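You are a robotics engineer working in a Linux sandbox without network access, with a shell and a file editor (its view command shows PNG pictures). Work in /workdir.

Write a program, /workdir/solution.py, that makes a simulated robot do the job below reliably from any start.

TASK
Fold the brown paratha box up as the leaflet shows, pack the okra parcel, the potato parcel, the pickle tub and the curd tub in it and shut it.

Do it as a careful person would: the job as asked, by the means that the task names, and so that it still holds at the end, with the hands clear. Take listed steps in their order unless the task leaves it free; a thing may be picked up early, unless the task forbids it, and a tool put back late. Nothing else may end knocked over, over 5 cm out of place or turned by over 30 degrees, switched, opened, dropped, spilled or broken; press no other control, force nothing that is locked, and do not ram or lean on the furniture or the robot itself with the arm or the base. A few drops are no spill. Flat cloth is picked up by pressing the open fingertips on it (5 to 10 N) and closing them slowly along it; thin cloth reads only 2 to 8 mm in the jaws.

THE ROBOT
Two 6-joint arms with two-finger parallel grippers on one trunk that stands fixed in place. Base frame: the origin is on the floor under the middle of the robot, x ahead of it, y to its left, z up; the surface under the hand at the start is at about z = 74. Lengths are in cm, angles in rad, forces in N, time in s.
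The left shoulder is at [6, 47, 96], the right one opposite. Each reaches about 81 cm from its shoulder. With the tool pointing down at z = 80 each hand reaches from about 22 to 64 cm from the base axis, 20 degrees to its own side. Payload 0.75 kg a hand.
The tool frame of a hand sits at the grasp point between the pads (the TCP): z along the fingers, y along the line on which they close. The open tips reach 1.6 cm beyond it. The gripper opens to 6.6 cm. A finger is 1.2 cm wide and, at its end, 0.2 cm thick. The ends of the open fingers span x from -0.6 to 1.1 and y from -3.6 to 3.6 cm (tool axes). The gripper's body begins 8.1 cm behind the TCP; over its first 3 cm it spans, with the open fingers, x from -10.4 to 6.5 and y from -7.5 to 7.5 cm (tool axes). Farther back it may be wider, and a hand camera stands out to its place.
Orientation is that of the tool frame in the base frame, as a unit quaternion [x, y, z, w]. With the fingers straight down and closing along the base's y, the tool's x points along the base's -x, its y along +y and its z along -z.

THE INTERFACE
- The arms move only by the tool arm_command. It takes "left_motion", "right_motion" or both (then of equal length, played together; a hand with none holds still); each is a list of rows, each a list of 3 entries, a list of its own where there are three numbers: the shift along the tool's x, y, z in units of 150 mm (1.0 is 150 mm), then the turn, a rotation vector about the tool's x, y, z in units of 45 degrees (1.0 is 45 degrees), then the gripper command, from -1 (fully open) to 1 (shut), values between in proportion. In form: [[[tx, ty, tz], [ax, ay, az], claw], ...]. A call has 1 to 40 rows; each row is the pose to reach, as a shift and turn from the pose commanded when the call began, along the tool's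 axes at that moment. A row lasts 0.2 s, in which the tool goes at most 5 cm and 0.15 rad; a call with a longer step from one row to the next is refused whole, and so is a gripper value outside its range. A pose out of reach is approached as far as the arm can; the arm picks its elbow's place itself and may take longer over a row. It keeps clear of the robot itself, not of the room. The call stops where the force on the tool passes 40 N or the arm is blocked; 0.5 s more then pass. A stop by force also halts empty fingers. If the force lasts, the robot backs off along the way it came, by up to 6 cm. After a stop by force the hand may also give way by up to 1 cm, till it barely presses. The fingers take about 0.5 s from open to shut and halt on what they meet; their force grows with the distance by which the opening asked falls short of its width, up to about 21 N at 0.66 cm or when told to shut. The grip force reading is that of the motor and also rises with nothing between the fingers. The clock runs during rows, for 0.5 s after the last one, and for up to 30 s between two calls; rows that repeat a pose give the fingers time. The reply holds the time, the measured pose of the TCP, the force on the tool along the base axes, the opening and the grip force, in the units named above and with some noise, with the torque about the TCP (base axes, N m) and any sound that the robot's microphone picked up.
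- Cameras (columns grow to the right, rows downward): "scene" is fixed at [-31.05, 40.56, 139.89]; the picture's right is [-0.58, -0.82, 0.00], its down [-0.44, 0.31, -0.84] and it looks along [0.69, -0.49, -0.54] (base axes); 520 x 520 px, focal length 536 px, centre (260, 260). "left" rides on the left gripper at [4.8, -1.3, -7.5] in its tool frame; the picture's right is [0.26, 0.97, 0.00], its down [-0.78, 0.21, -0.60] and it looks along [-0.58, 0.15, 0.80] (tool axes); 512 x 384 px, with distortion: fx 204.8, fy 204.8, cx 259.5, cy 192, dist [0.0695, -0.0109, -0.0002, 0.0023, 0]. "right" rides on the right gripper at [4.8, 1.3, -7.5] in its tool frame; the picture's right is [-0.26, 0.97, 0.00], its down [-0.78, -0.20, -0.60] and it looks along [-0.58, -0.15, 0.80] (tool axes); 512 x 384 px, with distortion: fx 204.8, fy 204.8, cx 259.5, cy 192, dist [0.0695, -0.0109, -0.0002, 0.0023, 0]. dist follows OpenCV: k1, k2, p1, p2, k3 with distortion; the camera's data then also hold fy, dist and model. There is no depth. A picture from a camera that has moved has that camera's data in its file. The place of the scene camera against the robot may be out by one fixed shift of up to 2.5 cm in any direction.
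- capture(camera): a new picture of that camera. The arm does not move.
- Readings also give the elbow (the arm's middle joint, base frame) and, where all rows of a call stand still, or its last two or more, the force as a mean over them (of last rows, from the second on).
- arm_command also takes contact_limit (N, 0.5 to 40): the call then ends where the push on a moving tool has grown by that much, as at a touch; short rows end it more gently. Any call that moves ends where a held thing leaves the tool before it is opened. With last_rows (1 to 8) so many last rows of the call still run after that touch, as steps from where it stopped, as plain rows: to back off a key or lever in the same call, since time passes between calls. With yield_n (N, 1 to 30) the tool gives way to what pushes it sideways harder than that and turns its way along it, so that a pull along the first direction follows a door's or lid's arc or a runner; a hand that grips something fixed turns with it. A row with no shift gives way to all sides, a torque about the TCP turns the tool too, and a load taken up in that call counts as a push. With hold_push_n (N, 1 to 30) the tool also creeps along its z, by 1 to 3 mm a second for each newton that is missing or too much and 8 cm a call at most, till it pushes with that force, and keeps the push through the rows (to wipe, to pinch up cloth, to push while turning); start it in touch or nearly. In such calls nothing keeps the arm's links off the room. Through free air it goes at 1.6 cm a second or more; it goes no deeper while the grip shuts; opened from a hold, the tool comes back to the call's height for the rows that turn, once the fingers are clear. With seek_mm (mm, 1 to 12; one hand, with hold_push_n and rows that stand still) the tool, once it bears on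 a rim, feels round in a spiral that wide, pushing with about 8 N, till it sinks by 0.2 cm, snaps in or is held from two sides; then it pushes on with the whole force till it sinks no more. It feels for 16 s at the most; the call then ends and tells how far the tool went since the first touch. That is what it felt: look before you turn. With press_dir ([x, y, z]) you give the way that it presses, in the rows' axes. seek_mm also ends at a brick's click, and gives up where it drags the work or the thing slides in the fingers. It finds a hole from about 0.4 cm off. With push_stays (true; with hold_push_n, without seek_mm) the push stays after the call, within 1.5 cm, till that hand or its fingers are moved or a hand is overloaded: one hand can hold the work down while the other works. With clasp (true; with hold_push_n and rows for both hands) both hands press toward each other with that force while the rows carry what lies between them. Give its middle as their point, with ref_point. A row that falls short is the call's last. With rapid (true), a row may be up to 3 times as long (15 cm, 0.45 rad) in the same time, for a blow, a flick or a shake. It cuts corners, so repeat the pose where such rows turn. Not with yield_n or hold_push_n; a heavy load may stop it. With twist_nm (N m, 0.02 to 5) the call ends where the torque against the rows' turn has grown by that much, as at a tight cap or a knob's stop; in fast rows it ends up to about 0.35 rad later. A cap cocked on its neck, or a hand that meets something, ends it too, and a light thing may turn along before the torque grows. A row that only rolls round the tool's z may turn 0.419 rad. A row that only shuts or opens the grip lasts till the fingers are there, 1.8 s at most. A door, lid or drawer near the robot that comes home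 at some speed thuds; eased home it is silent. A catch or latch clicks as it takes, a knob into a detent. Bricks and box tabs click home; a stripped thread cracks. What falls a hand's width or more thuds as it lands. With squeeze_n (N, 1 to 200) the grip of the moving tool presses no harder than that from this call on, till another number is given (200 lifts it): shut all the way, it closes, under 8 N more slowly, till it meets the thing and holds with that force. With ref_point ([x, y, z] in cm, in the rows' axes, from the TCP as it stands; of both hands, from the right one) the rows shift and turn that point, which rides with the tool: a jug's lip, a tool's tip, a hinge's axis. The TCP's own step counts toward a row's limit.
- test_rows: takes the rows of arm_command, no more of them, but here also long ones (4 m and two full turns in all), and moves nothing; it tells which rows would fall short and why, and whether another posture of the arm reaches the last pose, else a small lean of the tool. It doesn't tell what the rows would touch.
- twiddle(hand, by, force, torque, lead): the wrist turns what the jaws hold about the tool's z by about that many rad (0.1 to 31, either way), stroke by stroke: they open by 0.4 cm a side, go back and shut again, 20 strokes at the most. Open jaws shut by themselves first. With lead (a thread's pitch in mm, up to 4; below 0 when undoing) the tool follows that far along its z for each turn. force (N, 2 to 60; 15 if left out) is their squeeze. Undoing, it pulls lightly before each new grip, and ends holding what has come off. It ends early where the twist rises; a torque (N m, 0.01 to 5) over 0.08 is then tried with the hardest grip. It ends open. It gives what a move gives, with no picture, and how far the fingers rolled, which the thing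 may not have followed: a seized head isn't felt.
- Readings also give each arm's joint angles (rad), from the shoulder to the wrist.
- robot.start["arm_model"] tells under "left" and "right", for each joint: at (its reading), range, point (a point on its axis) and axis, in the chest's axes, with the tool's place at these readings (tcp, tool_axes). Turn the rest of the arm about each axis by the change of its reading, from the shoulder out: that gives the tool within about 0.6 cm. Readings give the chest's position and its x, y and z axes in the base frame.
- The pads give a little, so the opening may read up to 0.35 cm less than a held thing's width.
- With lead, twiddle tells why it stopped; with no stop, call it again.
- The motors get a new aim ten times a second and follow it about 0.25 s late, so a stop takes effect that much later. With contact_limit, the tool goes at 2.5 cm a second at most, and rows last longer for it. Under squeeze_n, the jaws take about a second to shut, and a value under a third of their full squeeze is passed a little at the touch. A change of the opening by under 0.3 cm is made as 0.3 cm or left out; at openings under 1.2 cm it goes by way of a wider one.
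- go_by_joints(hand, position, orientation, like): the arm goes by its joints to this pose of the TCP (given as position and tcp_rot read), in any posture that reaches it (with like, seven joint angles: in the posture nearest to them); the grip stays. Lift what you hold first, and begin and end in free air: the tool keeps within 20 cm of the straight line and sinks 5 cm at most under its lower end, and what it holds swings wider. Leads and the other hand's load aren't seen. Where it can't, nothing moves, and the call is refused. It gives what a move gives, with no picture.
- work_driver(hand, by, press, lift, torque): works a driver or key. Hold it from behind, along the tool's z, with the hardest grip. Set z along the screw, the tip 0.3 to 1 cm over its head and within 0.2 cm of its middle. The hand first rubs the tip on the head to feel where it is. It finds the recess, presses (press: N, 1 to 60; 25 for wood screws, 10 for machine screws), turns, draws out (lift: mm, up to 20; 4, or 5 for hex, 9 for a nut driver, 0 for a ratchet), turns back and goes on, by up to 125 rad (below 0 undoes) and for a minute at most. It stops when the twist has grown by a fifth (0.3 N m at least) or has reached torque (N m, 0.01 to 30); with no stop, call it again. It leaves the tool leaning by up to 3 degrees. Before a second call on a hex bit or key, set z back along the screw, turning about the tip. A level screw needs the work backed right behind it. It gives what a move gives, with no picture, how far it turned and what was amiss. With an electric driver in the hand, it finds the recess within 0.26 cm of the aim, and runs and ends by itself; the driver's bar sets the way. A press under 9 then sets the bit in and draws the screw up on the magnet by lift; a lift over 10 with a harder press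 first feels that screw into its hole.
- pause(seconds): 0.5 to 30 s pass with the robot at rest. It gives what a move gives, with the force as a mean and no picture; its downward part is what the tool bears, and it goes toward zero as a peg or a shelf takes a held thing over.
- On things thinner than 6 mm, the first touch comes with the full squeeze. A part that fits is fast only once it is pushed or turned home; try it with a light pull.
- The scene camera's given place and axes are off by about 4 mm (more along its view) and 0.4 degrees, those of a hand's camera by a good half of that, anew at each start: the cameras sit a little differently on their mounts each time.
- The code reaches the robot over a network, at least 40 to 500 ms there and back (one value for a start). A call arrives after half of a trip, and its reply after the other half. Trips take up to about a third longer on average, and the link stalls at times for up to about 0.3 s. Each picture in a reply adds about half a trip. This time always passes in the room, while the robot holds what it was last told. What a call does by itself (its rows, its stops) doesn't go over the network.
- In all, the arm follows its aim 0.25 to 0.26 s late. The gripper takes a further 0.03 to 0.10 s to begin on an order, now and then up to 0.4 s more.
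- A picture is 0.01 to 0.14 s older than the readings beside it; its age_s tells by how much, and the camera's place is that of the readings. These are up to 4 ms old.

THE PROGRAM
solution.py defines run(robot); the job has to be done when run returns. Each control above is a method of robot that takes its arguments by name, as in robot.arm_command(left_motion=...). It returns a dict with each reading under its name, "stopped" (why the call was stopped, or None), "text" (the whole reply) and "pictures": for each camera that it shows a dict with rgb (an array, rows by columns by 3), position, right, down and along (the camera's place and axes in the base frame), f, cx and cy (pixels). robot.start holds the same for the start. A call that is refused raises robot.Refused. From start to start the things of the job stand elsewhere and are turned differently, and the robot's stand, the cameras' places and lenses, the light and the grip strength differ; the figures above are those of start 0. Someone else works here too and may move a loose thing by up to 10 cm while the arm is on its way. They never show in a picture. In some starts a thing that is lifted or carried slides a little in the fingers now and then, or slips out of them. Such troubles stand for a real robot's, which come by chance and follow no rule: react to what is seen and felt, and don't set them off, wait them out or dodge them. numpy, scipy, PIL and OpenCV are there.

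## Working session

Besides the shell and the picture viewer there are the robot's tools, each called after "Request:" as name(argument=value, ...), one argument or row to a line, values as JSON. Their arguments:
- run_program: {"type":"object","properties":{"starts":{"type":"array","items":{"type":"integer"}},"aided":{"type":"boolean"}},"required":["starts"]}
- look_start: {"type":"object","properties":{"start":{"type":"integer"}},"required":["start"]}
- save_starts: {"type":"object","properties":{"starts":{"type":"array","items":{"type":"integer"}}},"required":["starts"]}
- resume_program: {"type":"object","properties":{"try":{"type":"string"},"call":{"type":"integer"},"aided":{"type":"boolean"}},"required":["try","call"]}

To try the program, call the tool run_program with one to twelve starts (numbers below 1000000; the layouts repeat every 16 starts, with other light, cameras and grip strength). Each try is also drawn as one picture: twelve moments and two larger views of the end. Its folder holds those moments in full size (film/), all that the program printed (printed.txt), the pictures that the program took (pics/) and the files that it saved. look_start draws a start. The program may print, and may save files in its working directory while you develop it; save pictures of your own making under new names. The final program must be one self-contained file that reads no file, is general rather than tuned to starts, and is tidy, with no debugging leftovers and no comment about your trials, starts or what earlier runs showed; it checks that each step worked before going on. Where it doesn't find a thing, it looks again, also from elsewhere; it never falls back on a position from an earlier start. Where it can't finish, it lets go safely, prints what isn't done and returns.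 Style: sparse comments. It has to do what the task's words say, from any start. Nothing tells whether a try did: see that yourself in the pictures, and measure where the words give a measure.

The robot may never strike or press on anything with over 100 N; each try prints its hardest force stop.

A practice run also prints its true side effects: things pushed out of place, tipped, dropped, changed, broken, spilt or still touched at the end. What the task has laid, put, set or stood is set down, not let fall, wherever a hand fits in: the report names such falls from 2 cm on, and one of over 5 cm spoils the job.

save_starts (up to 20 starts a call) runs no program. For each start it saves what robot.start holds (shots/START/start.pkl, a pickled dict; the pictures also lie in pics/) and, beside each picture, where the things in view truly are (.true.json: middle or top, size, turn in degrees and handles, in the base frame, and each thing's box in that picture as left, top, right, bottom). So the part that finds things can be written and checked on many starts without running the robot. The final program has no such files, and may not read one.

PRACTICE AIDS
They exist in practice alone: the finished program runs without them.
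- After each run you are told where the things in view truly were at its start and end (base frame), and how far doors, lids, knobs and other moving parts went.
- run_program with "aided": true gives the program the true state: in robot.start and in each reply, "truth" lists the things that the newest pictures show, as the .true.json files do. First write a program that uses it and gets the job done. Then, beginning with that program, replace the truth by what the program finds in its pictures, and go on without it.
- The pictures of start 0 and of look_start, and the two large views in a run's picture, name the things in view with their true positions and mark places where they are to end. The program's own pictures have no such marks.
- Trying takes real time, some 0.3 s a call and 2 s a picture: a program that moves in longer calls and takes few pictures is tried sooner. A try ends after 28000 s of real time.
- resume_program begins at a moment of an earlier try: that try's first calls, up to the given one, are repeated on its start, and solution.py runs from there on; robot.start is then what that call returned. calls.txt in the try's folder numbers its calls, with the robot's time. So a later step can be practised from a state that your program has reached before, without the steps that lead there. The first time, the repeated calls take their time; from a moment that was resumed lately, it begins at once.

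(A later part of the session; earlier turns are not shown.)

View /workdir/v/m.png

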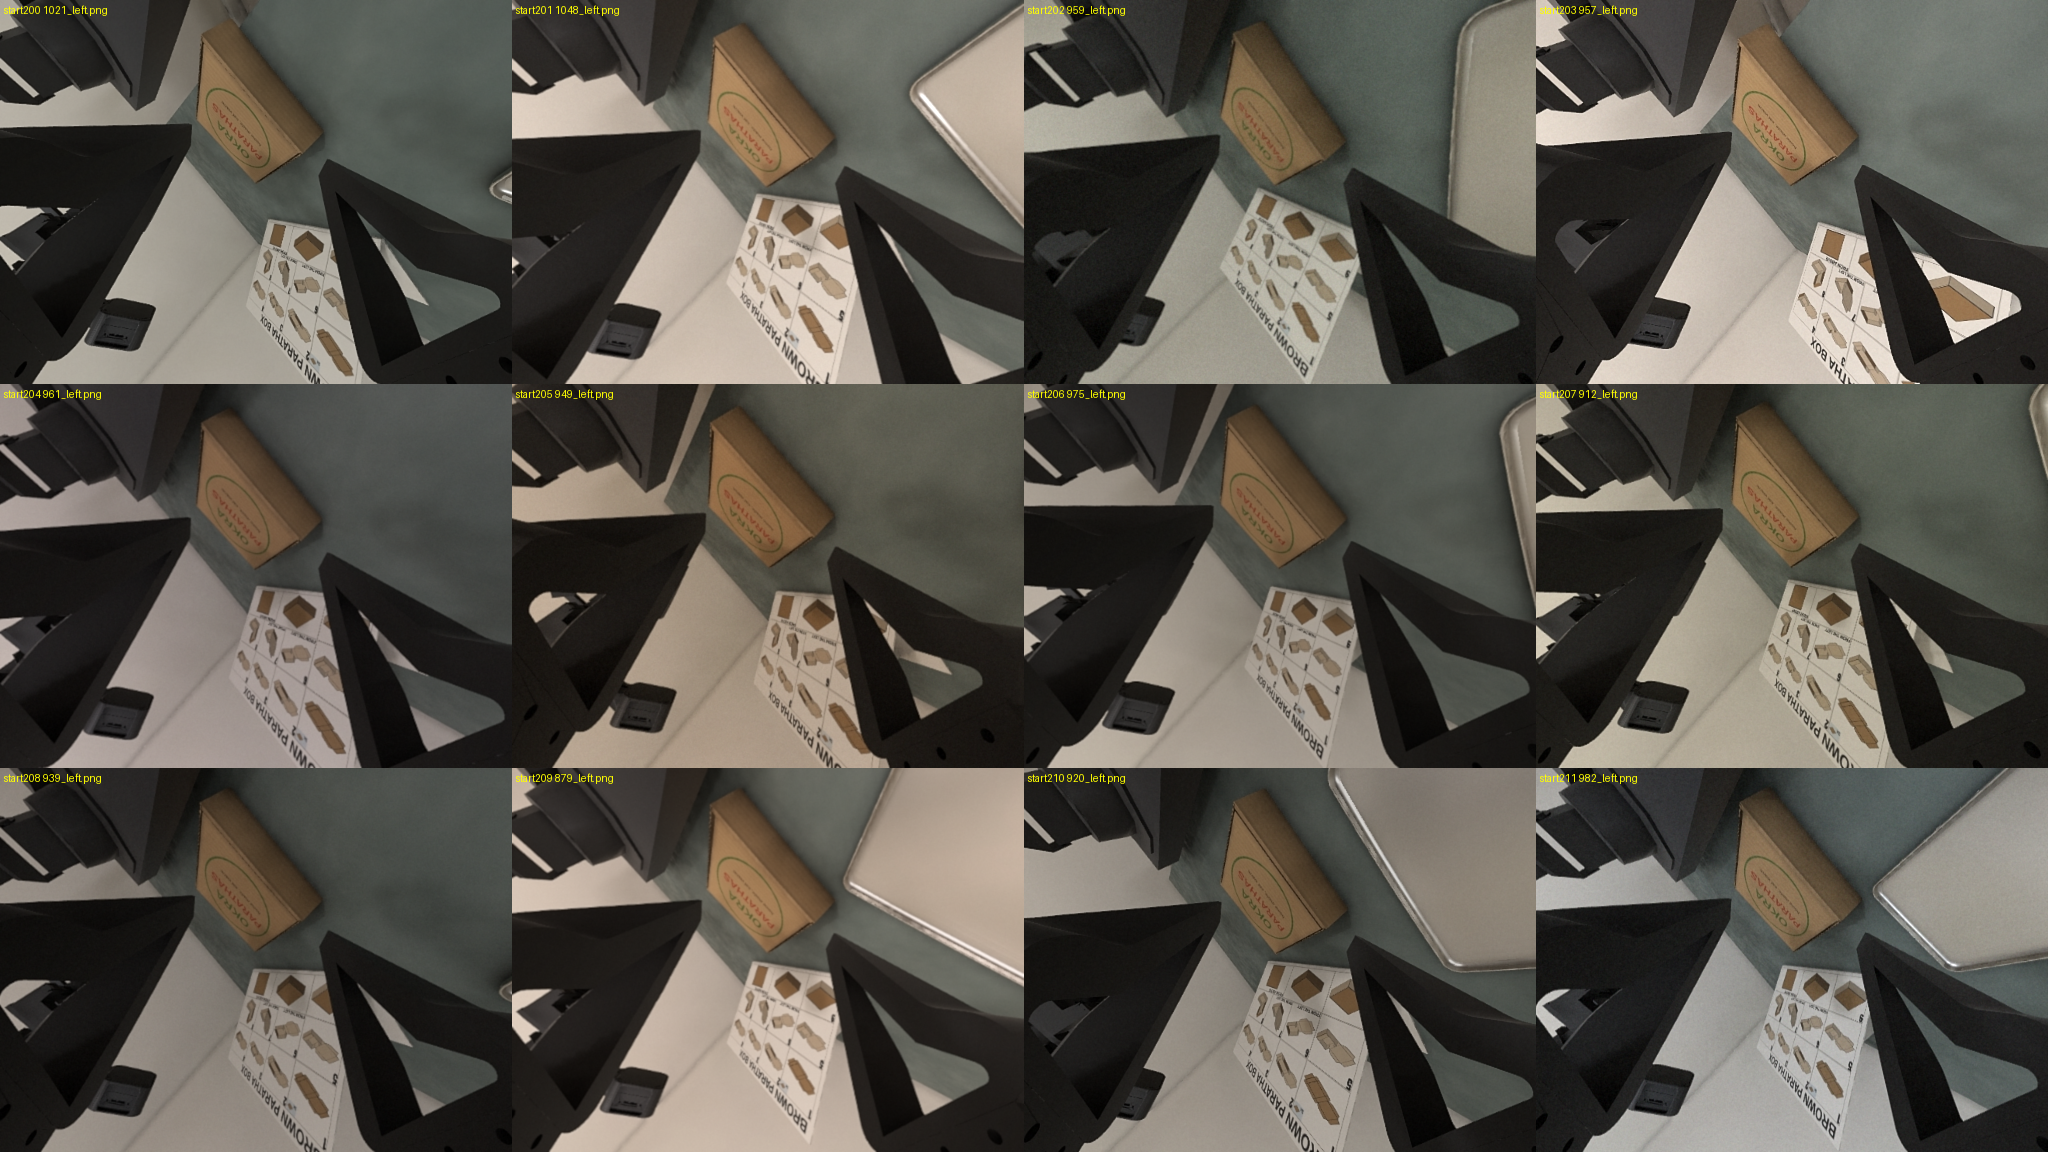

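View /workdir/v/m2.png

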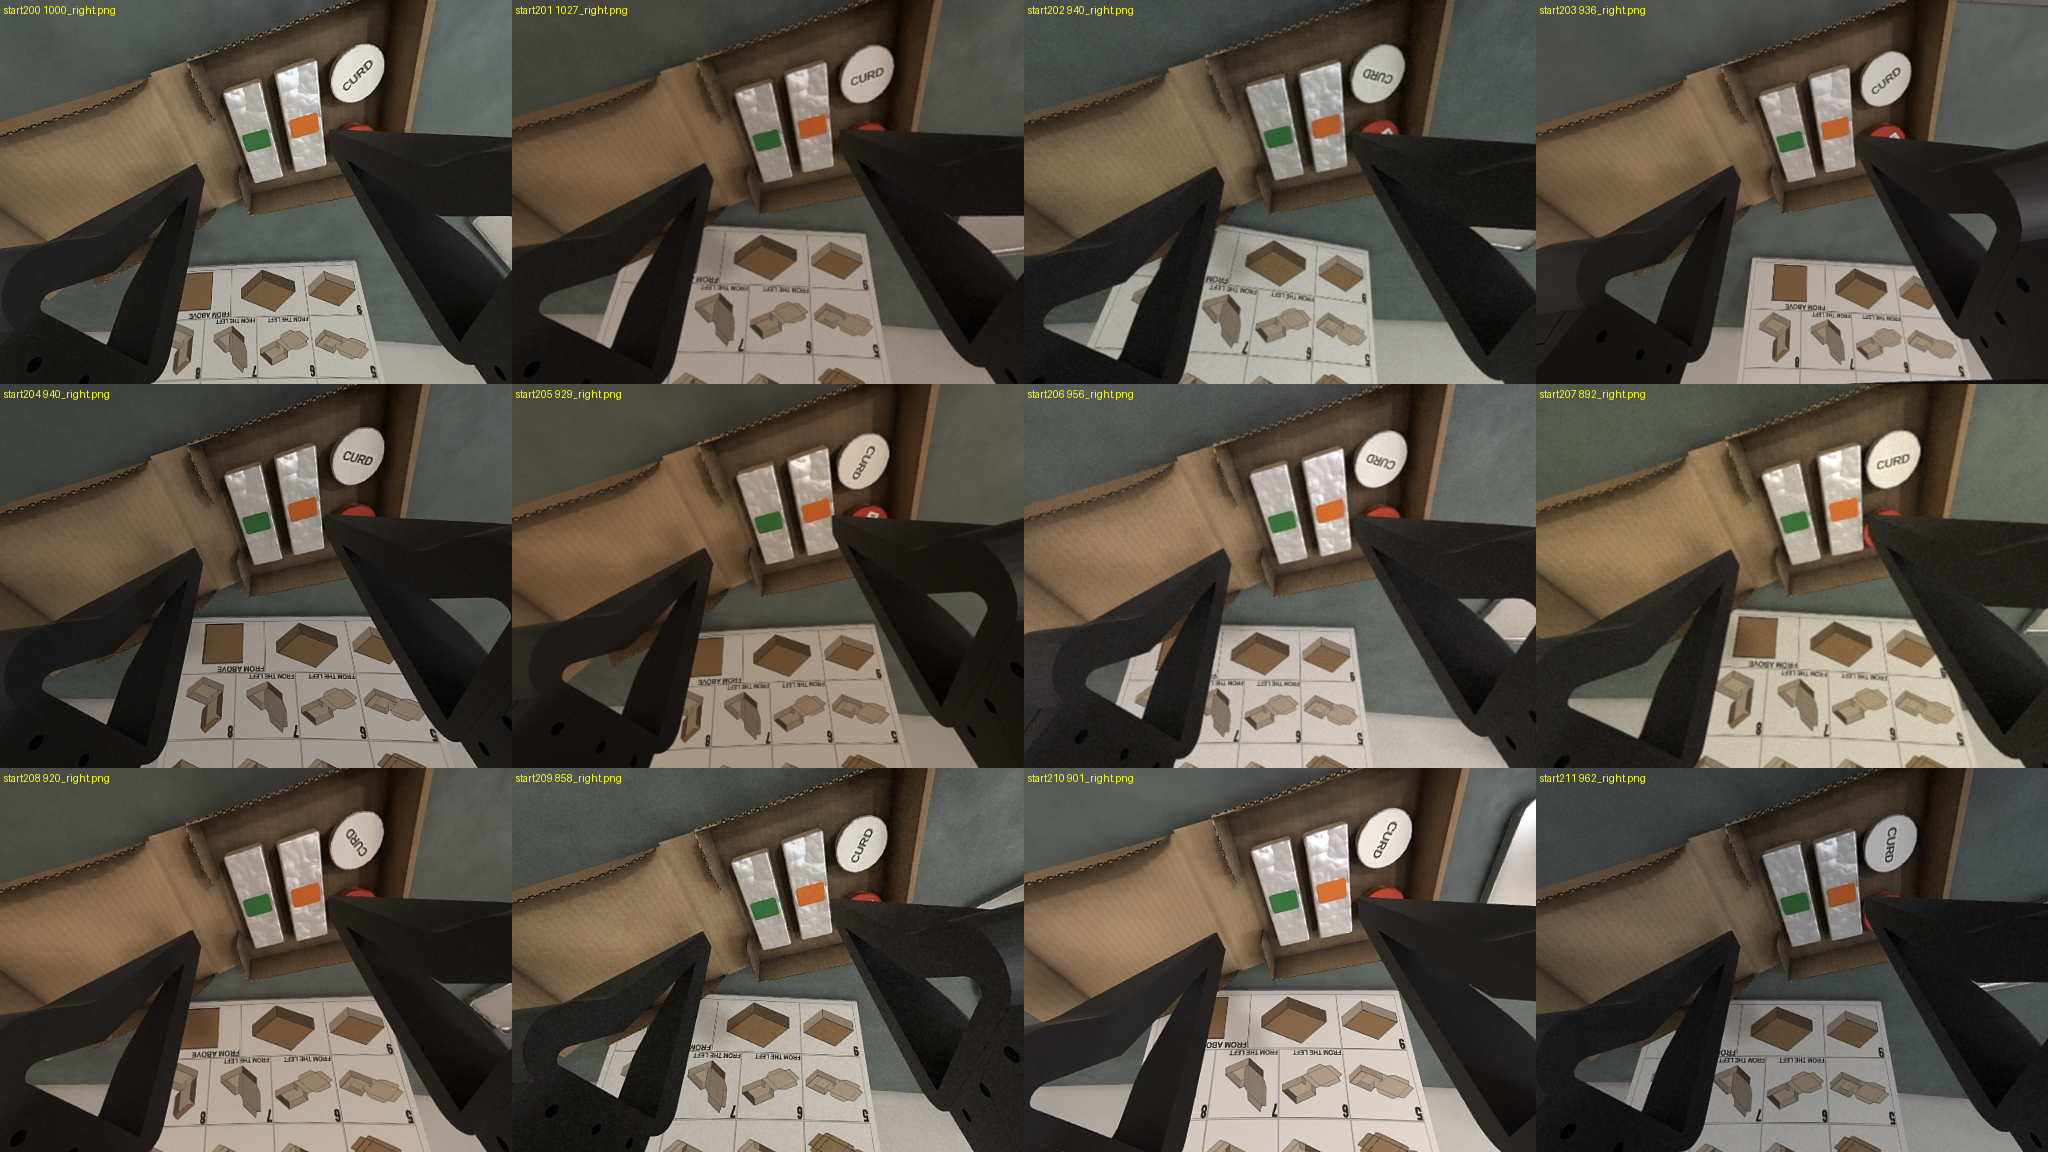

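View /workdir/v/m3.png

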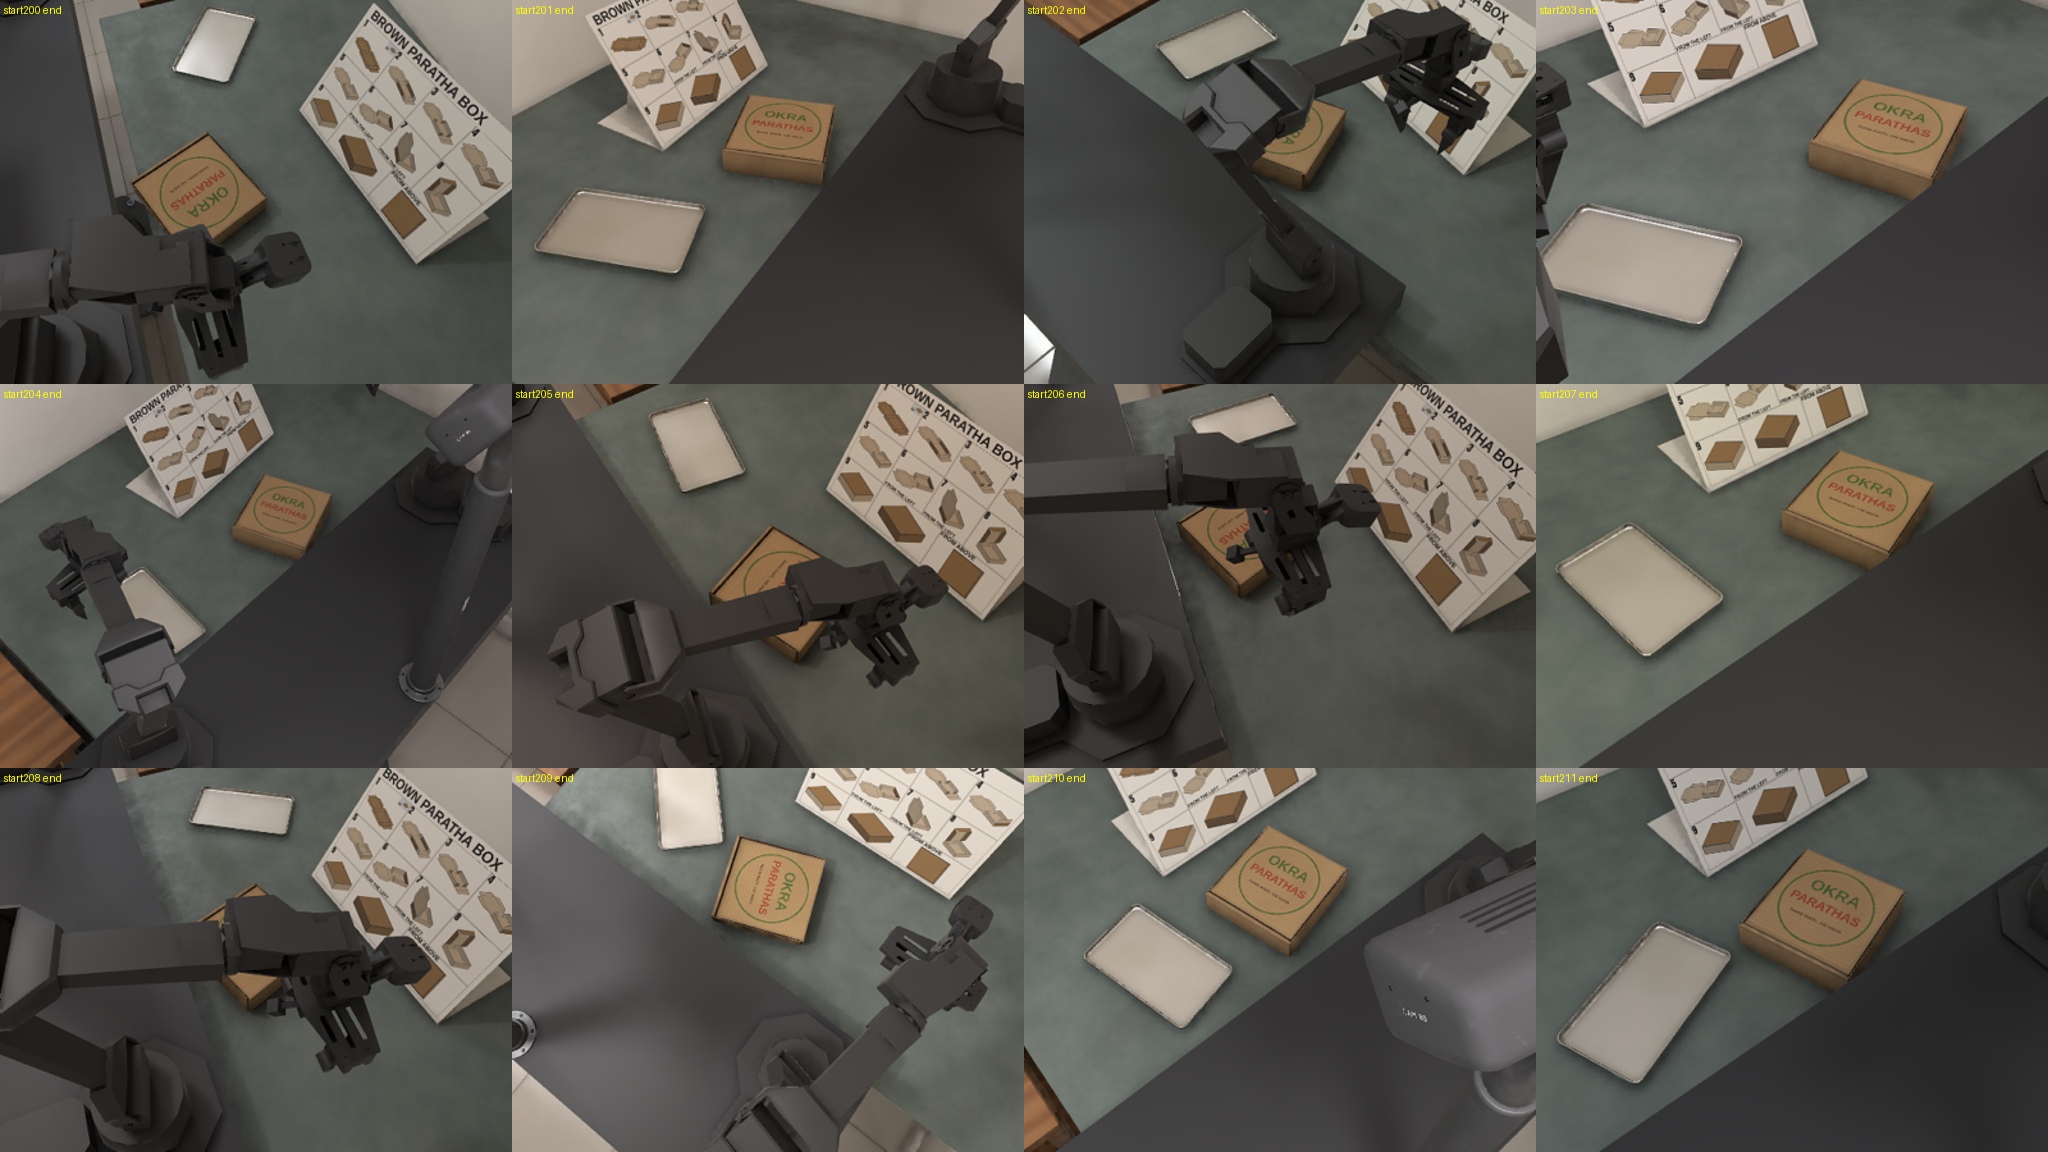

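```bash
cd /workdir; sed -n 1,560p solution.py
```

```text
import collections
import copy
import itertools
import math
import re

import cv2
import numpy as np
from scipy.ndimage import distance_transform_edt, map_coordinates, maximum_filter
from scipy.optimize import least_squares
from scipy.spatial.transform import Rotation

cv2.setNumThreads(1)

HANDS = ("left", "right")
UP = np.array([0.0, 0.0, 1.0])
TABLE = 74.0
TRUNK = 17.4
FULL_GAP = 6.6


def partner(hand):
    return HANDS[hand == "left"]


def vec(*v):
    return np.array(v, float)


def unit(v):
    v = np.asarray(v, float)
    return v / np.linalg.norm(v)


def rot(v):
    return cv2.Rodrigues(np.asarray(v, float).reshape(3, 1))[0]


def rotvec(R):
    return Rotation.from_matrix(R).as_rotvec()


def rot_about(k, a):
    i, j = (k + 1) % 3, (k + 2) % 3
    R, c, s = np.zeros(np.shape(a) + (3, 3)), np.cos(a), np.sin(a)
    R[..., i, i], R[..., j, j], R[..., j, i], R[..., i, j], R[..., k, k] = c, c, s, -s, 1
    return R


def rot_y(a):
    return rot_about(1, a)


def rot_z(a):
    return rot_about(2, a)


def polar(degrees):
    return vec(math.cos(math.radians(degrees)), math.sin(math.radians(degrees)))


def wrap(a):
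    return (a + math.pi) % (2 * math.pi) - math.pi


def axes(z, y):
    """Tool orientation with the fingers along z, closing as nearly as possible along y."""
    z = unit(z)
    y = unit(np.asarray(y, float) - z * np.dot(y, z))
    return np.column_stack([np.cross(y, z), y, z])


DOWN = axes(-UP, (0, 1, 0))


class Arm:
    """Kinematics of one arm; `error` holds joint offsets, base turn and shift, camera turn and shift."""

    USED = [0, 1, 3, 4, 5, 6]
    STIFFNESS = np.array([7000.0, 24000.0, 20000.0, 12000.0, 16000.0, 3000.0])
    BULK = np.array([(-8.4, 0, -11.5), (3.35, 0, -8.7), (0, 0, -16.1)]
                    + [(x, sign * y, z) for x, y, z in ((0.25, 4.5, -6.2), (0, 4.8, -9.4), (0.2, 1.4, -0.4)) for sign in (1, -1)])

    def __init__(self, hand, start):
        model = start["arm_model"][hand]
        points = np.array(model["point"])
        self.sign = -1.0 if hand == "left" else 1.0
        self.shoulder = points[1] + np.round(start["chest position"], 1)
        self.upper = np.linalg.norm(points[3] - points[1])
        self.fore = np.linalg.norm(points[5] - points[3])
        self.hand = np.linalg.norm(np.array(model["tcp"]) - points[5])
        elbow = points[3] - points[1]
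        heading = self.sign * model["at"][0]
        reach = elbow[0] * math.cos(heading) + elbow[1] * math.sin(heading)
        self.crank = math.atan2(reach, elbow[2]) - model["at"][1]
        self.range = np.array(model["range"])[self.USED]
        self.error = np.zeros(18)

    def forward(self, q):
        q = np.moveaxis(q, -1, 0)
        turn = rot_z(self.sign * q[0])
        elbow = self.shoulder + (turn @ rot_y(q[1] + self.crank))[..., 2] * self.upper
        fore = turn @ rot_y(q[1] + q[2])
        R = fore @ rot_z(self.sign * q[3]) @ rot_y(q[4]) @ rot_z(self.sign * q[5])
        return elbow + fore[..., 2] * self.fore + R[..., 2] * self.hand, R

    def inverse(self, p, R, near=None):
        """Joint angles with the elbow up, and the reach that is left over."""
        d = p - R[..., 2] * self.hand - self.shoulder
        heading, slope = np.arctan2(d[..., 1], d[..., 0]), np.arctan2(np.hypot(d[..., 0], d[..., 1]), d[..., 2])
        spare = self.upper + self.fore - np.linalg.norm(d, axis=-1)
        far = self.upper + self.fore - np.maximum(spare, 0.15)
        inner = [np.arccos(np.clip((a * a + far * far - b * b) / (2 * a * far), -1, 1))
                 for a, b in ((self.upper, self.fore), (self.fore, self.upper))]
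        lift, fore = slope - inner[0] - self.crank, slope + inner[1]
        W = (rot_z(heading) @ rot_y(fore)).swapaxes(-1, -2) @ R
        roll, spin = np.arctan2(W[..., 1, 2], W[..., 0, 2]), np.arctan2(W[..., 2, 1], -W[..., 2, 0])
        bend = np.arccos(np.clip(W[..., 2, 2], -1, 1))
        q = np.stack([self.sign * heading, lift, fore - lift, self.sign * roll, bend, self.sign * spin], -1)
        if near is not None:
            flipped = np.r_[q[:3], q[3] + math.pi, -bend, q[5] + math.pi]
            q = min((near + wrap(o - near) for o in (q, flipped)), key=lambda o: np.abs(o - near).sum())
        return q, spare

    def give(self, q, force, at):
        """How far the soft joints must be driven past q to push with this force at a point of the tool."""
        p, R = self.forward(q)
        moved = [self.forward(q + d) for d in 1e-5 * np.eye(6)]
        return np.array([force @ (p1 - p + (R1 - R) @ at) for p1, R1 in moved]) / 1e-5 / self.STIFFNESS

    def droop(self, q):
        """How far the joints must be driven past q to bear the weight of the arm, and to overcome their friction."""
        fore = rot_y(q[1] + q[2])
        hand = fore @ rot_z(self.sign * q[3]) @ rot_y(q[4]) * self.hand
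        out = vec(self.upper * math.sin(q[1] + self.crank), self.fore * fore[0, 2], hand[0, 2])
        weight = vec(0, -out @ (0.24, 0.5, 0.15), -out @ (0, 0.18, 0.15), 0, 0.27 * hand[2, 0], 0)
        return weight / 1e3, vec(3.2, max(0.72 * abs(weight[1]) - 1.8, 5), 6.2, 2.8, 2.8, 2.3) / 1e3

    def true_pose(self, q, error=None):
        e = self.error if error is None else error
        p, R = self.forward(q + e[:6])
        base = rot(e[6:9])
        return self.shoulder + base @ (p - self.shoulder) + e[9:12], base @ R

    def joints_for(self, p, R, near=None):
        e = self.error
        base = rot(e[6:9])
        q, spare = self.inverse(self.shoulder + (p - e[9:12] - self.shoulder) @ base, base.T @ R,
                                None if near is None else near + e[:6])
        return q - e[:6], spare

    def off_trunk(self, p, R):
        """How far a pose, as the robot reads it, is from where the robot begins to shy away from its own trunk."""
        return p[..., 0] + (R[..., 0, :] @ self.BULK.T).min(-1) - TRUNK - 3.65

    def slack(self, p, R, pressing=False):
        """By about how many cm a pose is clear of the limits of the arm; takes arrays of poses too."""
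        q, spare = self.joints_for(p, R)
        low, high = self.range[:, 0], self.range[:, 1] - (0, 0.025 * pressing, 0, 0, 0, 0)
        limits = 14 * np.minimum(q - low, high - q).min(-1) - 0.2
        wrist = 12 * np.minimum(q[..., 4] - 0.3, 2.0 - np.abs(q[..., 3]))
        return np.minimum.reduce([spare - 0.3, limits, wrist, self.off_trunk(*self.forward(q))])

    def corrected(self, q, p, R, error=None):
        """The true place of a frame on the gripper that reads as (p, R) at joint angles q."""
        p0, R0 = self.forward(q)
        p1, R1 = self.true_pose(q, error)
        return p1 + R1 @ R0.T @ (p - p0), R1 @ R0.T @ R

    def camera(self, q, p, R, error=None):
        e = self.error if error is None else error
        p, R = self.corrected(q, p, R, e)
        return p + R @ e[15:18], R @ rot(e[12:15])


class Trouble(Exception):
    """A step of the job did not work."""


class Rig:
    """Moves the hands along paths given as true poses in the base frame."""

    LEVER = np.array([45.0, 45.0, 35.0, 15.0, 25.0, 8.0])

    def __init__(self, robot):
        self.robot = robot
        self.reading, self.clicks, self.adrift = robot.start, 0, set(HANDS)
        self.arms = {hand: Arm(hand, robot.start) for hand in HANDS}
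        self.opening = {hand: self.gap(hand) for hand in HANDS}
        self.aim, self.target, self.lead, self.load, self.sag = {}, {}, {}, {}, {}
        for hand in HANDS:
            self.give_up(hand)
            p, R = self.aim[hand]
            if np.linalg.norm(rotvec(R.T @ DOWN)) < 0.05:
                self.aim[hand] = p + 0.7 * UP, DOWN

    def give_up(self, hand):
        """The robot has dropped its aim and holds the hand where it is."""
        self.aim[hand], self.target[hand] = self.read_pose(hand), self.joints(hand)
        self.lead[hand] = -self.arms[hand].droop(self.target[hand])[0]
        self.load[hand], self.sag[hand] = np.zeros((2, 6))

    def joints(self, hand):
        return np.array(self.reading[hand + "_joint angles"])[Arm.USED]

    def read_pose(self, hand):
        return np.array(self.reading[hand + "_position"]), self.arms[hand].forward(self.joints(hand))[1]

    def pose(self, hand):
        return self.arms[hand].corrected(self.joints(hand), *self.read_pose(hand))

    def goal(self, hand):
        return self.arms[hand].true_pose(self.target[hand])

    def gap(self, hand):
        return self.reading[hand + "_finger_gap"]

    def squeeze(self, hand):
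        return self.reading[hand + "_finger_force"]

    def force(self, hand):
        return np.array(self.reading[hand + "_ft_force"])

    def look(self, camera):
        picture = dict(self.robot.capture(camera=camera)["pictures"][camera])
        picture["camera"] = camera
        if camera in HANDS:
            picture["joints"], picture["gap"] = self.joints(camera), self.gap(camera)
        return picture

    def last(self, hand, rows):
        return rows[-1] if rows else (self.target[hand], self.opening[hand], self.load[hand])

    def rows(self, hand, ways, step=3.5, turn=0.09, push=None, at=(0.4, 0, 1.55), after=()):
        """Joint angles, openings and loads, row by row, through (position, orientation[, opening]) waypoints."""
        arm, (q, gap, load), out = self.arms[hand], self.last(hand, after), list(after)
        p, R = arm.true_pose(q)
        for number, way in enumerate(ways):
            p1, R1 = np.asarray(way[0], float), way[1]
            gap1 = way[2] if len(way) > 2 else gap
            w = rotvec(R.T @ R1)
            n = max(1, math.ceil(max(np.linalg.norm(p1 - p) / step, np.linalg.norm(w) / turn) - 1e-6))
            for k in range(1, n + 1):
                q = arm.joints_for(p + (p1 - p) * k / n, R @ rot(w * k / n), q)[0]
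                wanted = np.zeros(6) if push is None else arm.give(q, push, np.asarray(at, float))
                load = load + (wanted - load) / (1 if number else n - k + 1)
                out.append((q, gap + (gap1 - gap) * k / n, load))
            p, R, gap = p1, R1, gap1
        return out

    def play(self, hand, rows, carrying=False, **options):
        """Sends rows, led a little to make up for the joints' friction; tells if they all ran."""
        arm, stuck = self.arms[hand], None
        while rows:
            (p0, R0), motion, passed = self.aim[hand], [], []
            p, R = p0, R0
            for number, (q, gap, load) in enumerate(rows):
                weight, friction = arm.droop(q)
                lead = np.clip(self.lead[hand] + 6 * (q - self.target[hand]), -friction, friction)
                p1, R1 = arm.forward(q + weight + load + lead + self.sag[hand])
                w = rotvec(R.T @ R1)
                n = 1 + int(max(np.linalg.norm(p1 - p) / 4.9, np.linalg.norm(w) / 0.145))
                if len(motion) + n > 40:
                    break
                claw = 1.0 if gap <= 0 else float(np.clip((3.3 - gap) / 3.39, -1, 1))
                for s in np.arange(1, n + 1) / n:
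                    motion.append([(R0.T @ (p + s * (p1 - p) - p0) / 15).tolist(),
                                   (rotvec(R0.T @ R @ rot(s * w)) * 4 / math.pi).tolist(), claw])
                    passed.append(number + 1)
                p, R = self.aim[hand] = p1, R1
                self.target[hand], self.opening[hand], self.load[hand], self.lead[hand] = q, gap, load, lead
            self.reading = self.robot.arm_command(**{hand + "_motion": motion}, **options)
            self.clicks += "".join(re.findall(r"heard:.*", self.reading["text"])).count("click")
            stop = re.search(r"stopped in row (\d+)(.*held thing left)?", self.reading["text"])
            if stop or hand + " hand out of reach" in self.reading["text"]:
                self.adrift = set(HANDS)
            if stop and self.load[partner(hand)].any():
                self.aim[partner(hand)] = self.read_pose(partner(hand))
            if stop:
                rows = rows[passed[min(int(stop[1]), len(passed)) - 1] - 1:]
                self.opening[hand] = rows[0][1]
            if stop and stop[2] and not carrying:
                self.aim[hand] = self.read_pose(hand)
                rows, stuck = rows[len(rows) == stuck:], len(rows)
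            elif self.reading["stopped"] or hand + " hand out of reach" in self.reading["text"]:
                self.give_up(hand)
                return False
            else:
                rows = rows[passed[-1]:]
        return True

    def move(self, hand, *ways, step=3.5, turn=0.09, push=None, at=(0.4, 0, 1.55), **options):
        return self.play(hand, self.rows(hand, ways, step, turn, push, at), **options)

    def grip(self, hand, gap, **options):
        return self.play(hand, [(self.target[hand], gap, self.load[hand])] * 3, **options)

    def go(self, hand, *ways, within=0.15, **options):
        """A move through free air that works off what friction and sag leave between the hand and its target."""
        if not self.move(hand, *ways, **options):
            return False
        sag, offs = self.sag[hand], []
        for attempt in range(5):
            p, R = self.pose(hand)
            offs.append(np.linalg.norm(p - ways[-1][0]) + 8 * np.linalg.norm(rotvec(R.T @ ways[-1][1])))
            if attempt == 4 and offs[-1] > min(0.9, max(0.4, 0.8 * offs[0])):
                self.sag[hand] = sag
            if attempt == 4 or offs[-1] < 2 * within:
                break
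            lack = self.target[hand] - self.joints(hand)
            lack = np.clip(lack, -0.03, 0.03) * (np.abs(lack) > 0.4 * within / self.LEVER)
            full = 0.85 * np.sign(lack) * self.arms[hand].droop(self.target[hand])[1]
            led = self.lead[hand] * full >= 0.8 * full ** 2
            self.lead[hand] = np.where(led, self.lead[hand], full)
            self.sag[hand] = np.clip(self.sag[hand] + led * lack, -0.035, 0.035)
            if not self.play(hand, [(self.target[hand], self.opening[hand], self.load[hand])]):
                return False
        return True

    def joint_rows(self, hand, p, R, gap, after=()):
        """A way through free air by the joints, which keeps the wrist from winding up; never lower than its ends."""
        arm, q0, rows = self.arms[hand], self.last(hand, after)[0], list(after)
        q1 = arm.joints_for(np.asarray(p, float), R)[0]
        poses = [arm.forward(q0 + s * (q1 - q0)) for s in np.linspace(0, 1, 21)]
        n = math.ceil(20 * max(max(np.linalg.norm(b[0] - a[0]) / 4.2, np.linalg.norm(rotvec(a[1].T @ b[1])) / 0.12)
                               for a, b in zip(poses, poses[1:])) + 1e-6)
        low = min(poses[0][0][2], poses[-1][0][2])
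        near = min(arm.off_trunk(*poses[0]), arm.off_trunk(*poses[-1]), 1)
        for k in range(1, n + 1):
            q = q0 + k / n * (q1 - q0)
            p, R = arm.forward(q)
            aside = np.maximum(vec(near - arm.off_trunk(p, R), 0, low - p[2]), 0)
            rows.append((arm.inverse(p + aside, R, q)[0], gap, np.zeros(6)))
        return rows

    def fly(self, hand, p, R, gap=FULL_GAP, over=0.0, **options):
        """Rises to the height `over`, travels and comes down again."""
        p0, R0 = self.goal(hand)
        self.sag[hand] = 0.6 * self.sag[hand]
        rows = self.rows(hand, [(vec(*p0[:2], over), R0)] if p0[2] < over - 0.5 else [])
        rows = self.joint_rows(hand, vec(*p[:2], max(over, p[2])), R, gap, rows)
        arrived = self.play(hand, self.rows(hand, [(p, R)] if p[2] < over else [], after=rows), **options)
        if arrived and not options.get("carrying"):
            self.pin(hand)
        return arrived

    def pin(self, hand):
        """Rows count from the robot's own aim, which a stop shifts; this sets it outright."""
        if hand not in self.adrift or self.load[partner(hand)].any():
            return
        self.sag[hand] = np.zeros(6)
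        q = self.target[hand] + self.arms[hand].droop(self.target[hand])[0] + self.lead[hand]
        p, R = self.arms[hand].forward(q)
        try:
            self.reading = self.robot.go_by_joints(hand=hand, position=p.tolist(), orientation=Rotation.from_matrix(R).as_quat().tolist(),
                                                   like=np.insert(q, 2, 0).tolist())
        except self.robot.Refused:
            return
        self.aim[hand] = p, R
        self.adrift.remove(hand)

    def park(self, hand, over=0.0):
        place = vec(30, 38 if hand == "left" else -52, 102)
        return np.linalg.norm(self.goal(hand)[0] - place) < 2 or self.fly(hand, place, DOWN, over=over)


def box_panels():
    """name: (parent, point on the hinge, direction in which it lies flat, outline), in the axes of the box floor."""
    def both(*half):
        return list(half) + [(-x, y) for x, y in half[::-1]]

    panels = {
        "floor": (None, (0, 0), (0, 0), both((9.6, -9.95), (9.6, 9.95))),
        "front wall": ("floor", (0, 9.95), (0, 1), both((9.55, 9.95), (9.55, 15.15))),
        "wall top": ("front wall", (0, 15.15), (0, 1), both((9.24, 15.15), (9.24, 15.6))),
        "inner wall": ("wall top", (0, 15.6), (0, 1), both((9.24, 15.6), (9.24, 20.69))),
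        "back wall": ("floor", (0, -9.95), (0, -1), both((9.55, -15.23), (9.55, -9.95))),
        "lid": ("back wall", (0, -15.23), (0, -1), both((9.24, -34.45), (9.24, -15.23))),
        "lid flap": ("lid", (0, -34.45), (0, -1), both((7.7, -38.94), (9.0, -34.45))),
    }
    for s, side in ((1, "left"), (-1, "right")):
        def mirrored(*points):
            return [(s * x, y) for x, y in points][::s]

        panels[side + " side"] = ("floor", (9.6 * s, 0), (s, 0), mirrored((9.6, -9.7), (14.79, -9.7), (14.79, 9.7), (9.6, 9.7)))
        panels[side + " front ear"] = (side + " side", (0, 9.7), (0, 1),
                                       mirrored((9.8, 9.7), (14.79, 9.7), (14.79, 13.5), (13.67, 15.71), (9.8, 15.71)))
        panels[side + " back ear"] = (side + " side", (0, -9.7), (0, -1),
                                      mirrored((9.8, -15.45), (13.67, -15.45), (14.79, -13.5), (14.79, -9.7), (9.8, -9.7)))
        panels[side + " lid wing"] = ("lid", (9.24 * s, 0), (s, 0), mirrored(
            (9.24, -34.04), (13.76, -32.22), (13.76, -20.6), (12.16, -17.66), (10.56, -16.04), (9.24, -15.65)))
    return panels


class Card:
    """The box as hinged panels. Its state is x, y, lift, two tilts and the heading, then each hinge's angle."""

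    PANELS = box_panels()
    NAMES = list(PANELS)

    def __init__(self):
        self.state, self.locked = np.zeros(5 + len(self.NAMES)), []
        self.hinges = [(self.NAMES.index(parent), vec(*point, 0), np.cross(vec(*out, 0), UP))
                       for parent, point, out, _ in self.PANELS.values() if parent]
        self.outlines = [np.array([(x, y, 0.0) for x, y in panel[3]]) for panel in self.PANELS.values()]
        self.bounds = np.zeros((len(self.NAMES), 6, 3))
        edges, faces = [], []
        for k, corners in enumerate(self.outlines):
            for j, (a, b) in enumerate(zip(corners, np.roll(corners, -1, 0))):
                along, length = unit(b - a), np.linalg.norm(b - a)
                self.bounds[k, j] = along[1], -along[0], along[0] * a[1] - along[1] * a[0]
                hinged = [i for i, (parent, point, axis) in enumerate(self.hinges, 1) if k in (i, parent)
                          and np.linalg.norm(np.cross(a - point, axis)) + np.linalg.norm(np.cross(b - point, axis)) < 0.05]
                if hinged in ([], [k]):
                    edges += [(k, bool(hinged), *(a + s * along), *along) for s in np.arange(0.3, length - 0.2, 0.5)]
            grid = np.mgrid[-15:15:1.0, -39:21:1.0, 1:2].reshape(3, -1).T + (0.5, 0.3, 0)
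            faces += [(k, x, y, 0) for x, y, _ in grid[(grid @ self.bounds[k, :len(corners)].T < -0.4).all(1)]]
        edges += [(0, 0, s * x, 9.51, 0, 1, 0, 0) for s in (1, -1) for x in np.arange(4, 7, 0.5)]
        edges, faces = np.array(edges), np.array(faces)
        tabs = (edges[:, 3] > 20.68) & (np.abs(np.abs(edges[:, 2]) - 5.35) < 1.75)
        edges[tabs, 3] += 0.2
        self.edge_panel, self.creased, self.edge, self.tangent = edges[:, 0].astype(int), edges[:, 1] > 0, edges[:, 2:5], edges[:, 5:]
        self.face_panel, self.face = faces[:, 0].astype(int), faces[:, 1:]

    def index(self, name):
        return 5 + self.NAMES.index(name)

    def __getitem__(self, name):
        return math.degrees(self.state[self.index(name)])

    def __setitem__(self, name, angle):
        self.state[self.index(name)] = math.radians(angle)

    @property
    def centre(self):
        return vec(*self.state[:2], TABLE)

    @property
    def heading(self):
        return wrap(self.state[5])

    def at(self, x, y, z=0.0):
        return self.centre + self.towards(x, y, z)

    def towards(self, x, y, z=0.0):
        return rot_z(self.heading) @ vec(x, y, z)

    @property
    def place(self):
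        return vec(*self.state[:2], self.heading)

    def posed(self, place=None, angles=()):
        """A copy of the box at another place (x, y, heading) or with other angles."""
        other = copy.copy(self)
        other.state = self.state.copy()
        other.state[[0, 1, 5]] = self.place if place is None else place
        for name in angles:
            other[name] = angles[name]
        return other

    def rim(self):
        return self.placed(self.edge_panel[::4], self.edge[::4])

    def frames(self, state=None):
        state = self.state if state is None else state
        R, t = [rot((state[3], state[4], 0)) @ rot_z(state[5])], [state[:3] + (0, 0, TABLE + 0.1)]
        for (parent, point, axis), angle in zip(self.hinges, state[6:]):
            R.append(R[parent] @ rot(axis * angle))
            t.append(t[parent] + (R[parent] - R[-1]) @ point)
        return np.array(R), np.array(t)

    def placed(self, panel, points, state=None):
        R, t = self.frames(state)
        return np.einsum("...ij,...j->...i", R[panel], points) + t[panel]

    def hidden(self, points, eye, state):
        R, t = self.frames(state)
        a, b = np.einsum("kij,ki->kj", R, eye - t)[:, None], (points - t[:, None]) @ R
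        hit = a + (b - a) * (a[..., 2:] / (a[..., 2:] - b[..., 2:] + 1e-12))
        hit[..., 2] = 1
        inside = (hit @ self.bounds.transpose(0, 2, 1) <= 1e-9).all(2)
        return (inside & (a[..., 2] * b[..., 2] < 0) & (np.abs(b[..., 2]) > 0.12)).any(0)

    def outline_in(self, view, state, least=0.5):
        """The edge points in view, with those of creases bent by `least`: which they are, their pixels and normals,
        and the pixels that each stands for."""
        points = self.placed(self.edge_panel, self.edge, state)
        pixels = view.project(points)
        along = view.project(self.placed(self.edge_panel, self.edge + 0.5 * self.tangent, state)) - pixels
        length = np.linalg.norm(along, axis=1) + 1e-9
        seen = (view.sample(view.clear, pixels) > 0.5) & (points[:, 0] > TRUNK + 0.5)
        seen &= ~(self.creased & (np.abs(state[5 + self.edge_panel]) < least))
        seen[seen] = ~self.hidden(points[seen], view.p, state)
        return np.flatnonzero(seen), pixels[seen], along[seen, ::-1] * (1, -1) / length[seen, None], length[seen]

    def score(self, view, state):
        """How well a state explains the picture: edges where it has them, and card where its faces are."""
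        which, pixels, normals, length = self.outline_in(view, state, 0.17)
        edge = view.edge_profile(pixels, normals, vec(-1.2, 0, 1.2)).max(1)
        edge = edge ** 2 / (edge ** 2 + 0.04 ** 2)
        bent = np.where(self.creased[which], np.clip(3 * np.abs(state[5 + self.edge_panel[which]]) - 0.5, 0, 1), 1)
        crowd = np.zeros(np.add(view.clear.shape, 2) // 2, np.float32)
        np.add.at(crowd, tuple(np.round(pixels[:, ::-1].T / 2).astype(int)), length * bent)
        length = length / np.maximum(view.sample(cv2.GaussianBlur(crowd, (7, 7), 1.2), pixels / 2) / np.maximum(length, 6) / 0.11, 1)
        gain = bent * (edge - np.where(self.creased[which], 0.34, 0.4))
        return gain @ length + 4 * np.minimum(view.card_at(self.placed(self.face_panel, self.face, state)), 0).sum()

    def matches(self, view, state, window):
        """The picture's edges near those of the box: the points, where they are seen, the normals and the weights."""
        which, pixels, normals, _ = self.outline_in(view, state)
        offsets = np.linspace(-window, window, int(4 * window) + 1)
        profile = view.edge_profile(pixels, normals, offsets)
        best = (profile / (1 + (offsets / window) ** 2)).argmax(1)
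        strength = profile[np.arange(len(best)), best]
        found = (strength > 0.03) & (best > 0) & (best < len(offsets) - 1)
        return which, pixels + offsets[best, None] * normals, normals, found * np.minimum(strength / 0.08, 1)

    def misfit(self, view, state, which, goal, normals):
        return ((view.project(self.placed(self.edge_panel[which], self.edge[which], state)) - goal) * normals).sum(1)

    def refine(self, views, state, spread, windows, first=None):
        """Draws the edges onto those of the pictures; `spread` tells how far each part of the state may be off `first`.
        Also gives the points found in the last picture, and their share."""
        free, first = np.flatnonzero(spread), state if first is None else first
        for window in windows:
            matches = [self.matches(view, state, window) for view in views]
            error, *moved = [np.concatenate([self.misfit(view, state + d, *match[:3]) for view, match in zip(views, matches)])
                             for d in [0, *1e-4 * np.eye(len(state))[free]]]
            slopes, scale = (moved - error).T / 1e-4, max(0.7, window / 4)
            prior, step = (4 * scale / spread[free]) ** 2, np.zeros(len(free))
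            for k in range(6):
                weight = np.concatenate([match[3] for match in matches]) / (1 + ((error + slopes @ step) / scale / (1 + 2 / 2 ** k)) ** 2)
                step = -np.linalg.solve(slopes.T * weight @ slopes + np.diag(prior), slopes.T * weight @ error + prior * (state - first)[free])
            state = state.copy()
            state[free] += step
        *points, weight = matches[-1]
        good = (np.abs(self.misfit(views[-1], state, *points)) < 1.2) & (weight > 0)
        return state, [part[good] for part in points], good.sum() / max(len(good), 1)

    def search(self, views, state, turn, reach):
        """The place where the card's outline, cast on the table, covers most of the brown in the pictures."""
        cell, half = 0.5, 90
        size = half + int(reach / cell)
        grid = np.mgrid[-size:size + 1, -size:size + 1, 0:1].reshape(3, -1).T * cell + (state[0], state[1], TABLE)
        brown = sum(view.card_at(grid) for view in views).reshape(2 * size + 1, -1)
        best, eye = (-np.inf, state), views[0].p
        for angle in np.radians(np.arange(-turn, turn + 1, 2.5)):
            trial = state + angle * np.eye(len(state))[5]
            shadow = np.zeros((2 * half + 1,) * 2, np.float32)
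            for k, corners in enumerate(self.outlines):
                rays = self.placed(k, corners, trial) - eye
                cast = eye + rays * ((TABLE - eye[2]) / np.minimum(rays[:, 2:], -3))
                cv2.fillConvexPoly(shadow, np.round((cast[:, 1::-1] - state[1::-1]) / cell + half).astype(np.int32), 1.0)
            _, top, _, (j, i) = cv2.minMaxLoc(cv2.matchTemplate(brown.astype(np.float32), shadow, cv2.TM_CCORR))
            if top > best[0]:
                trial[:2] += (vec(i, j) + half - size) * cell
                best = top, trial
        return best[1]

    def hunt(self, view, state):
```

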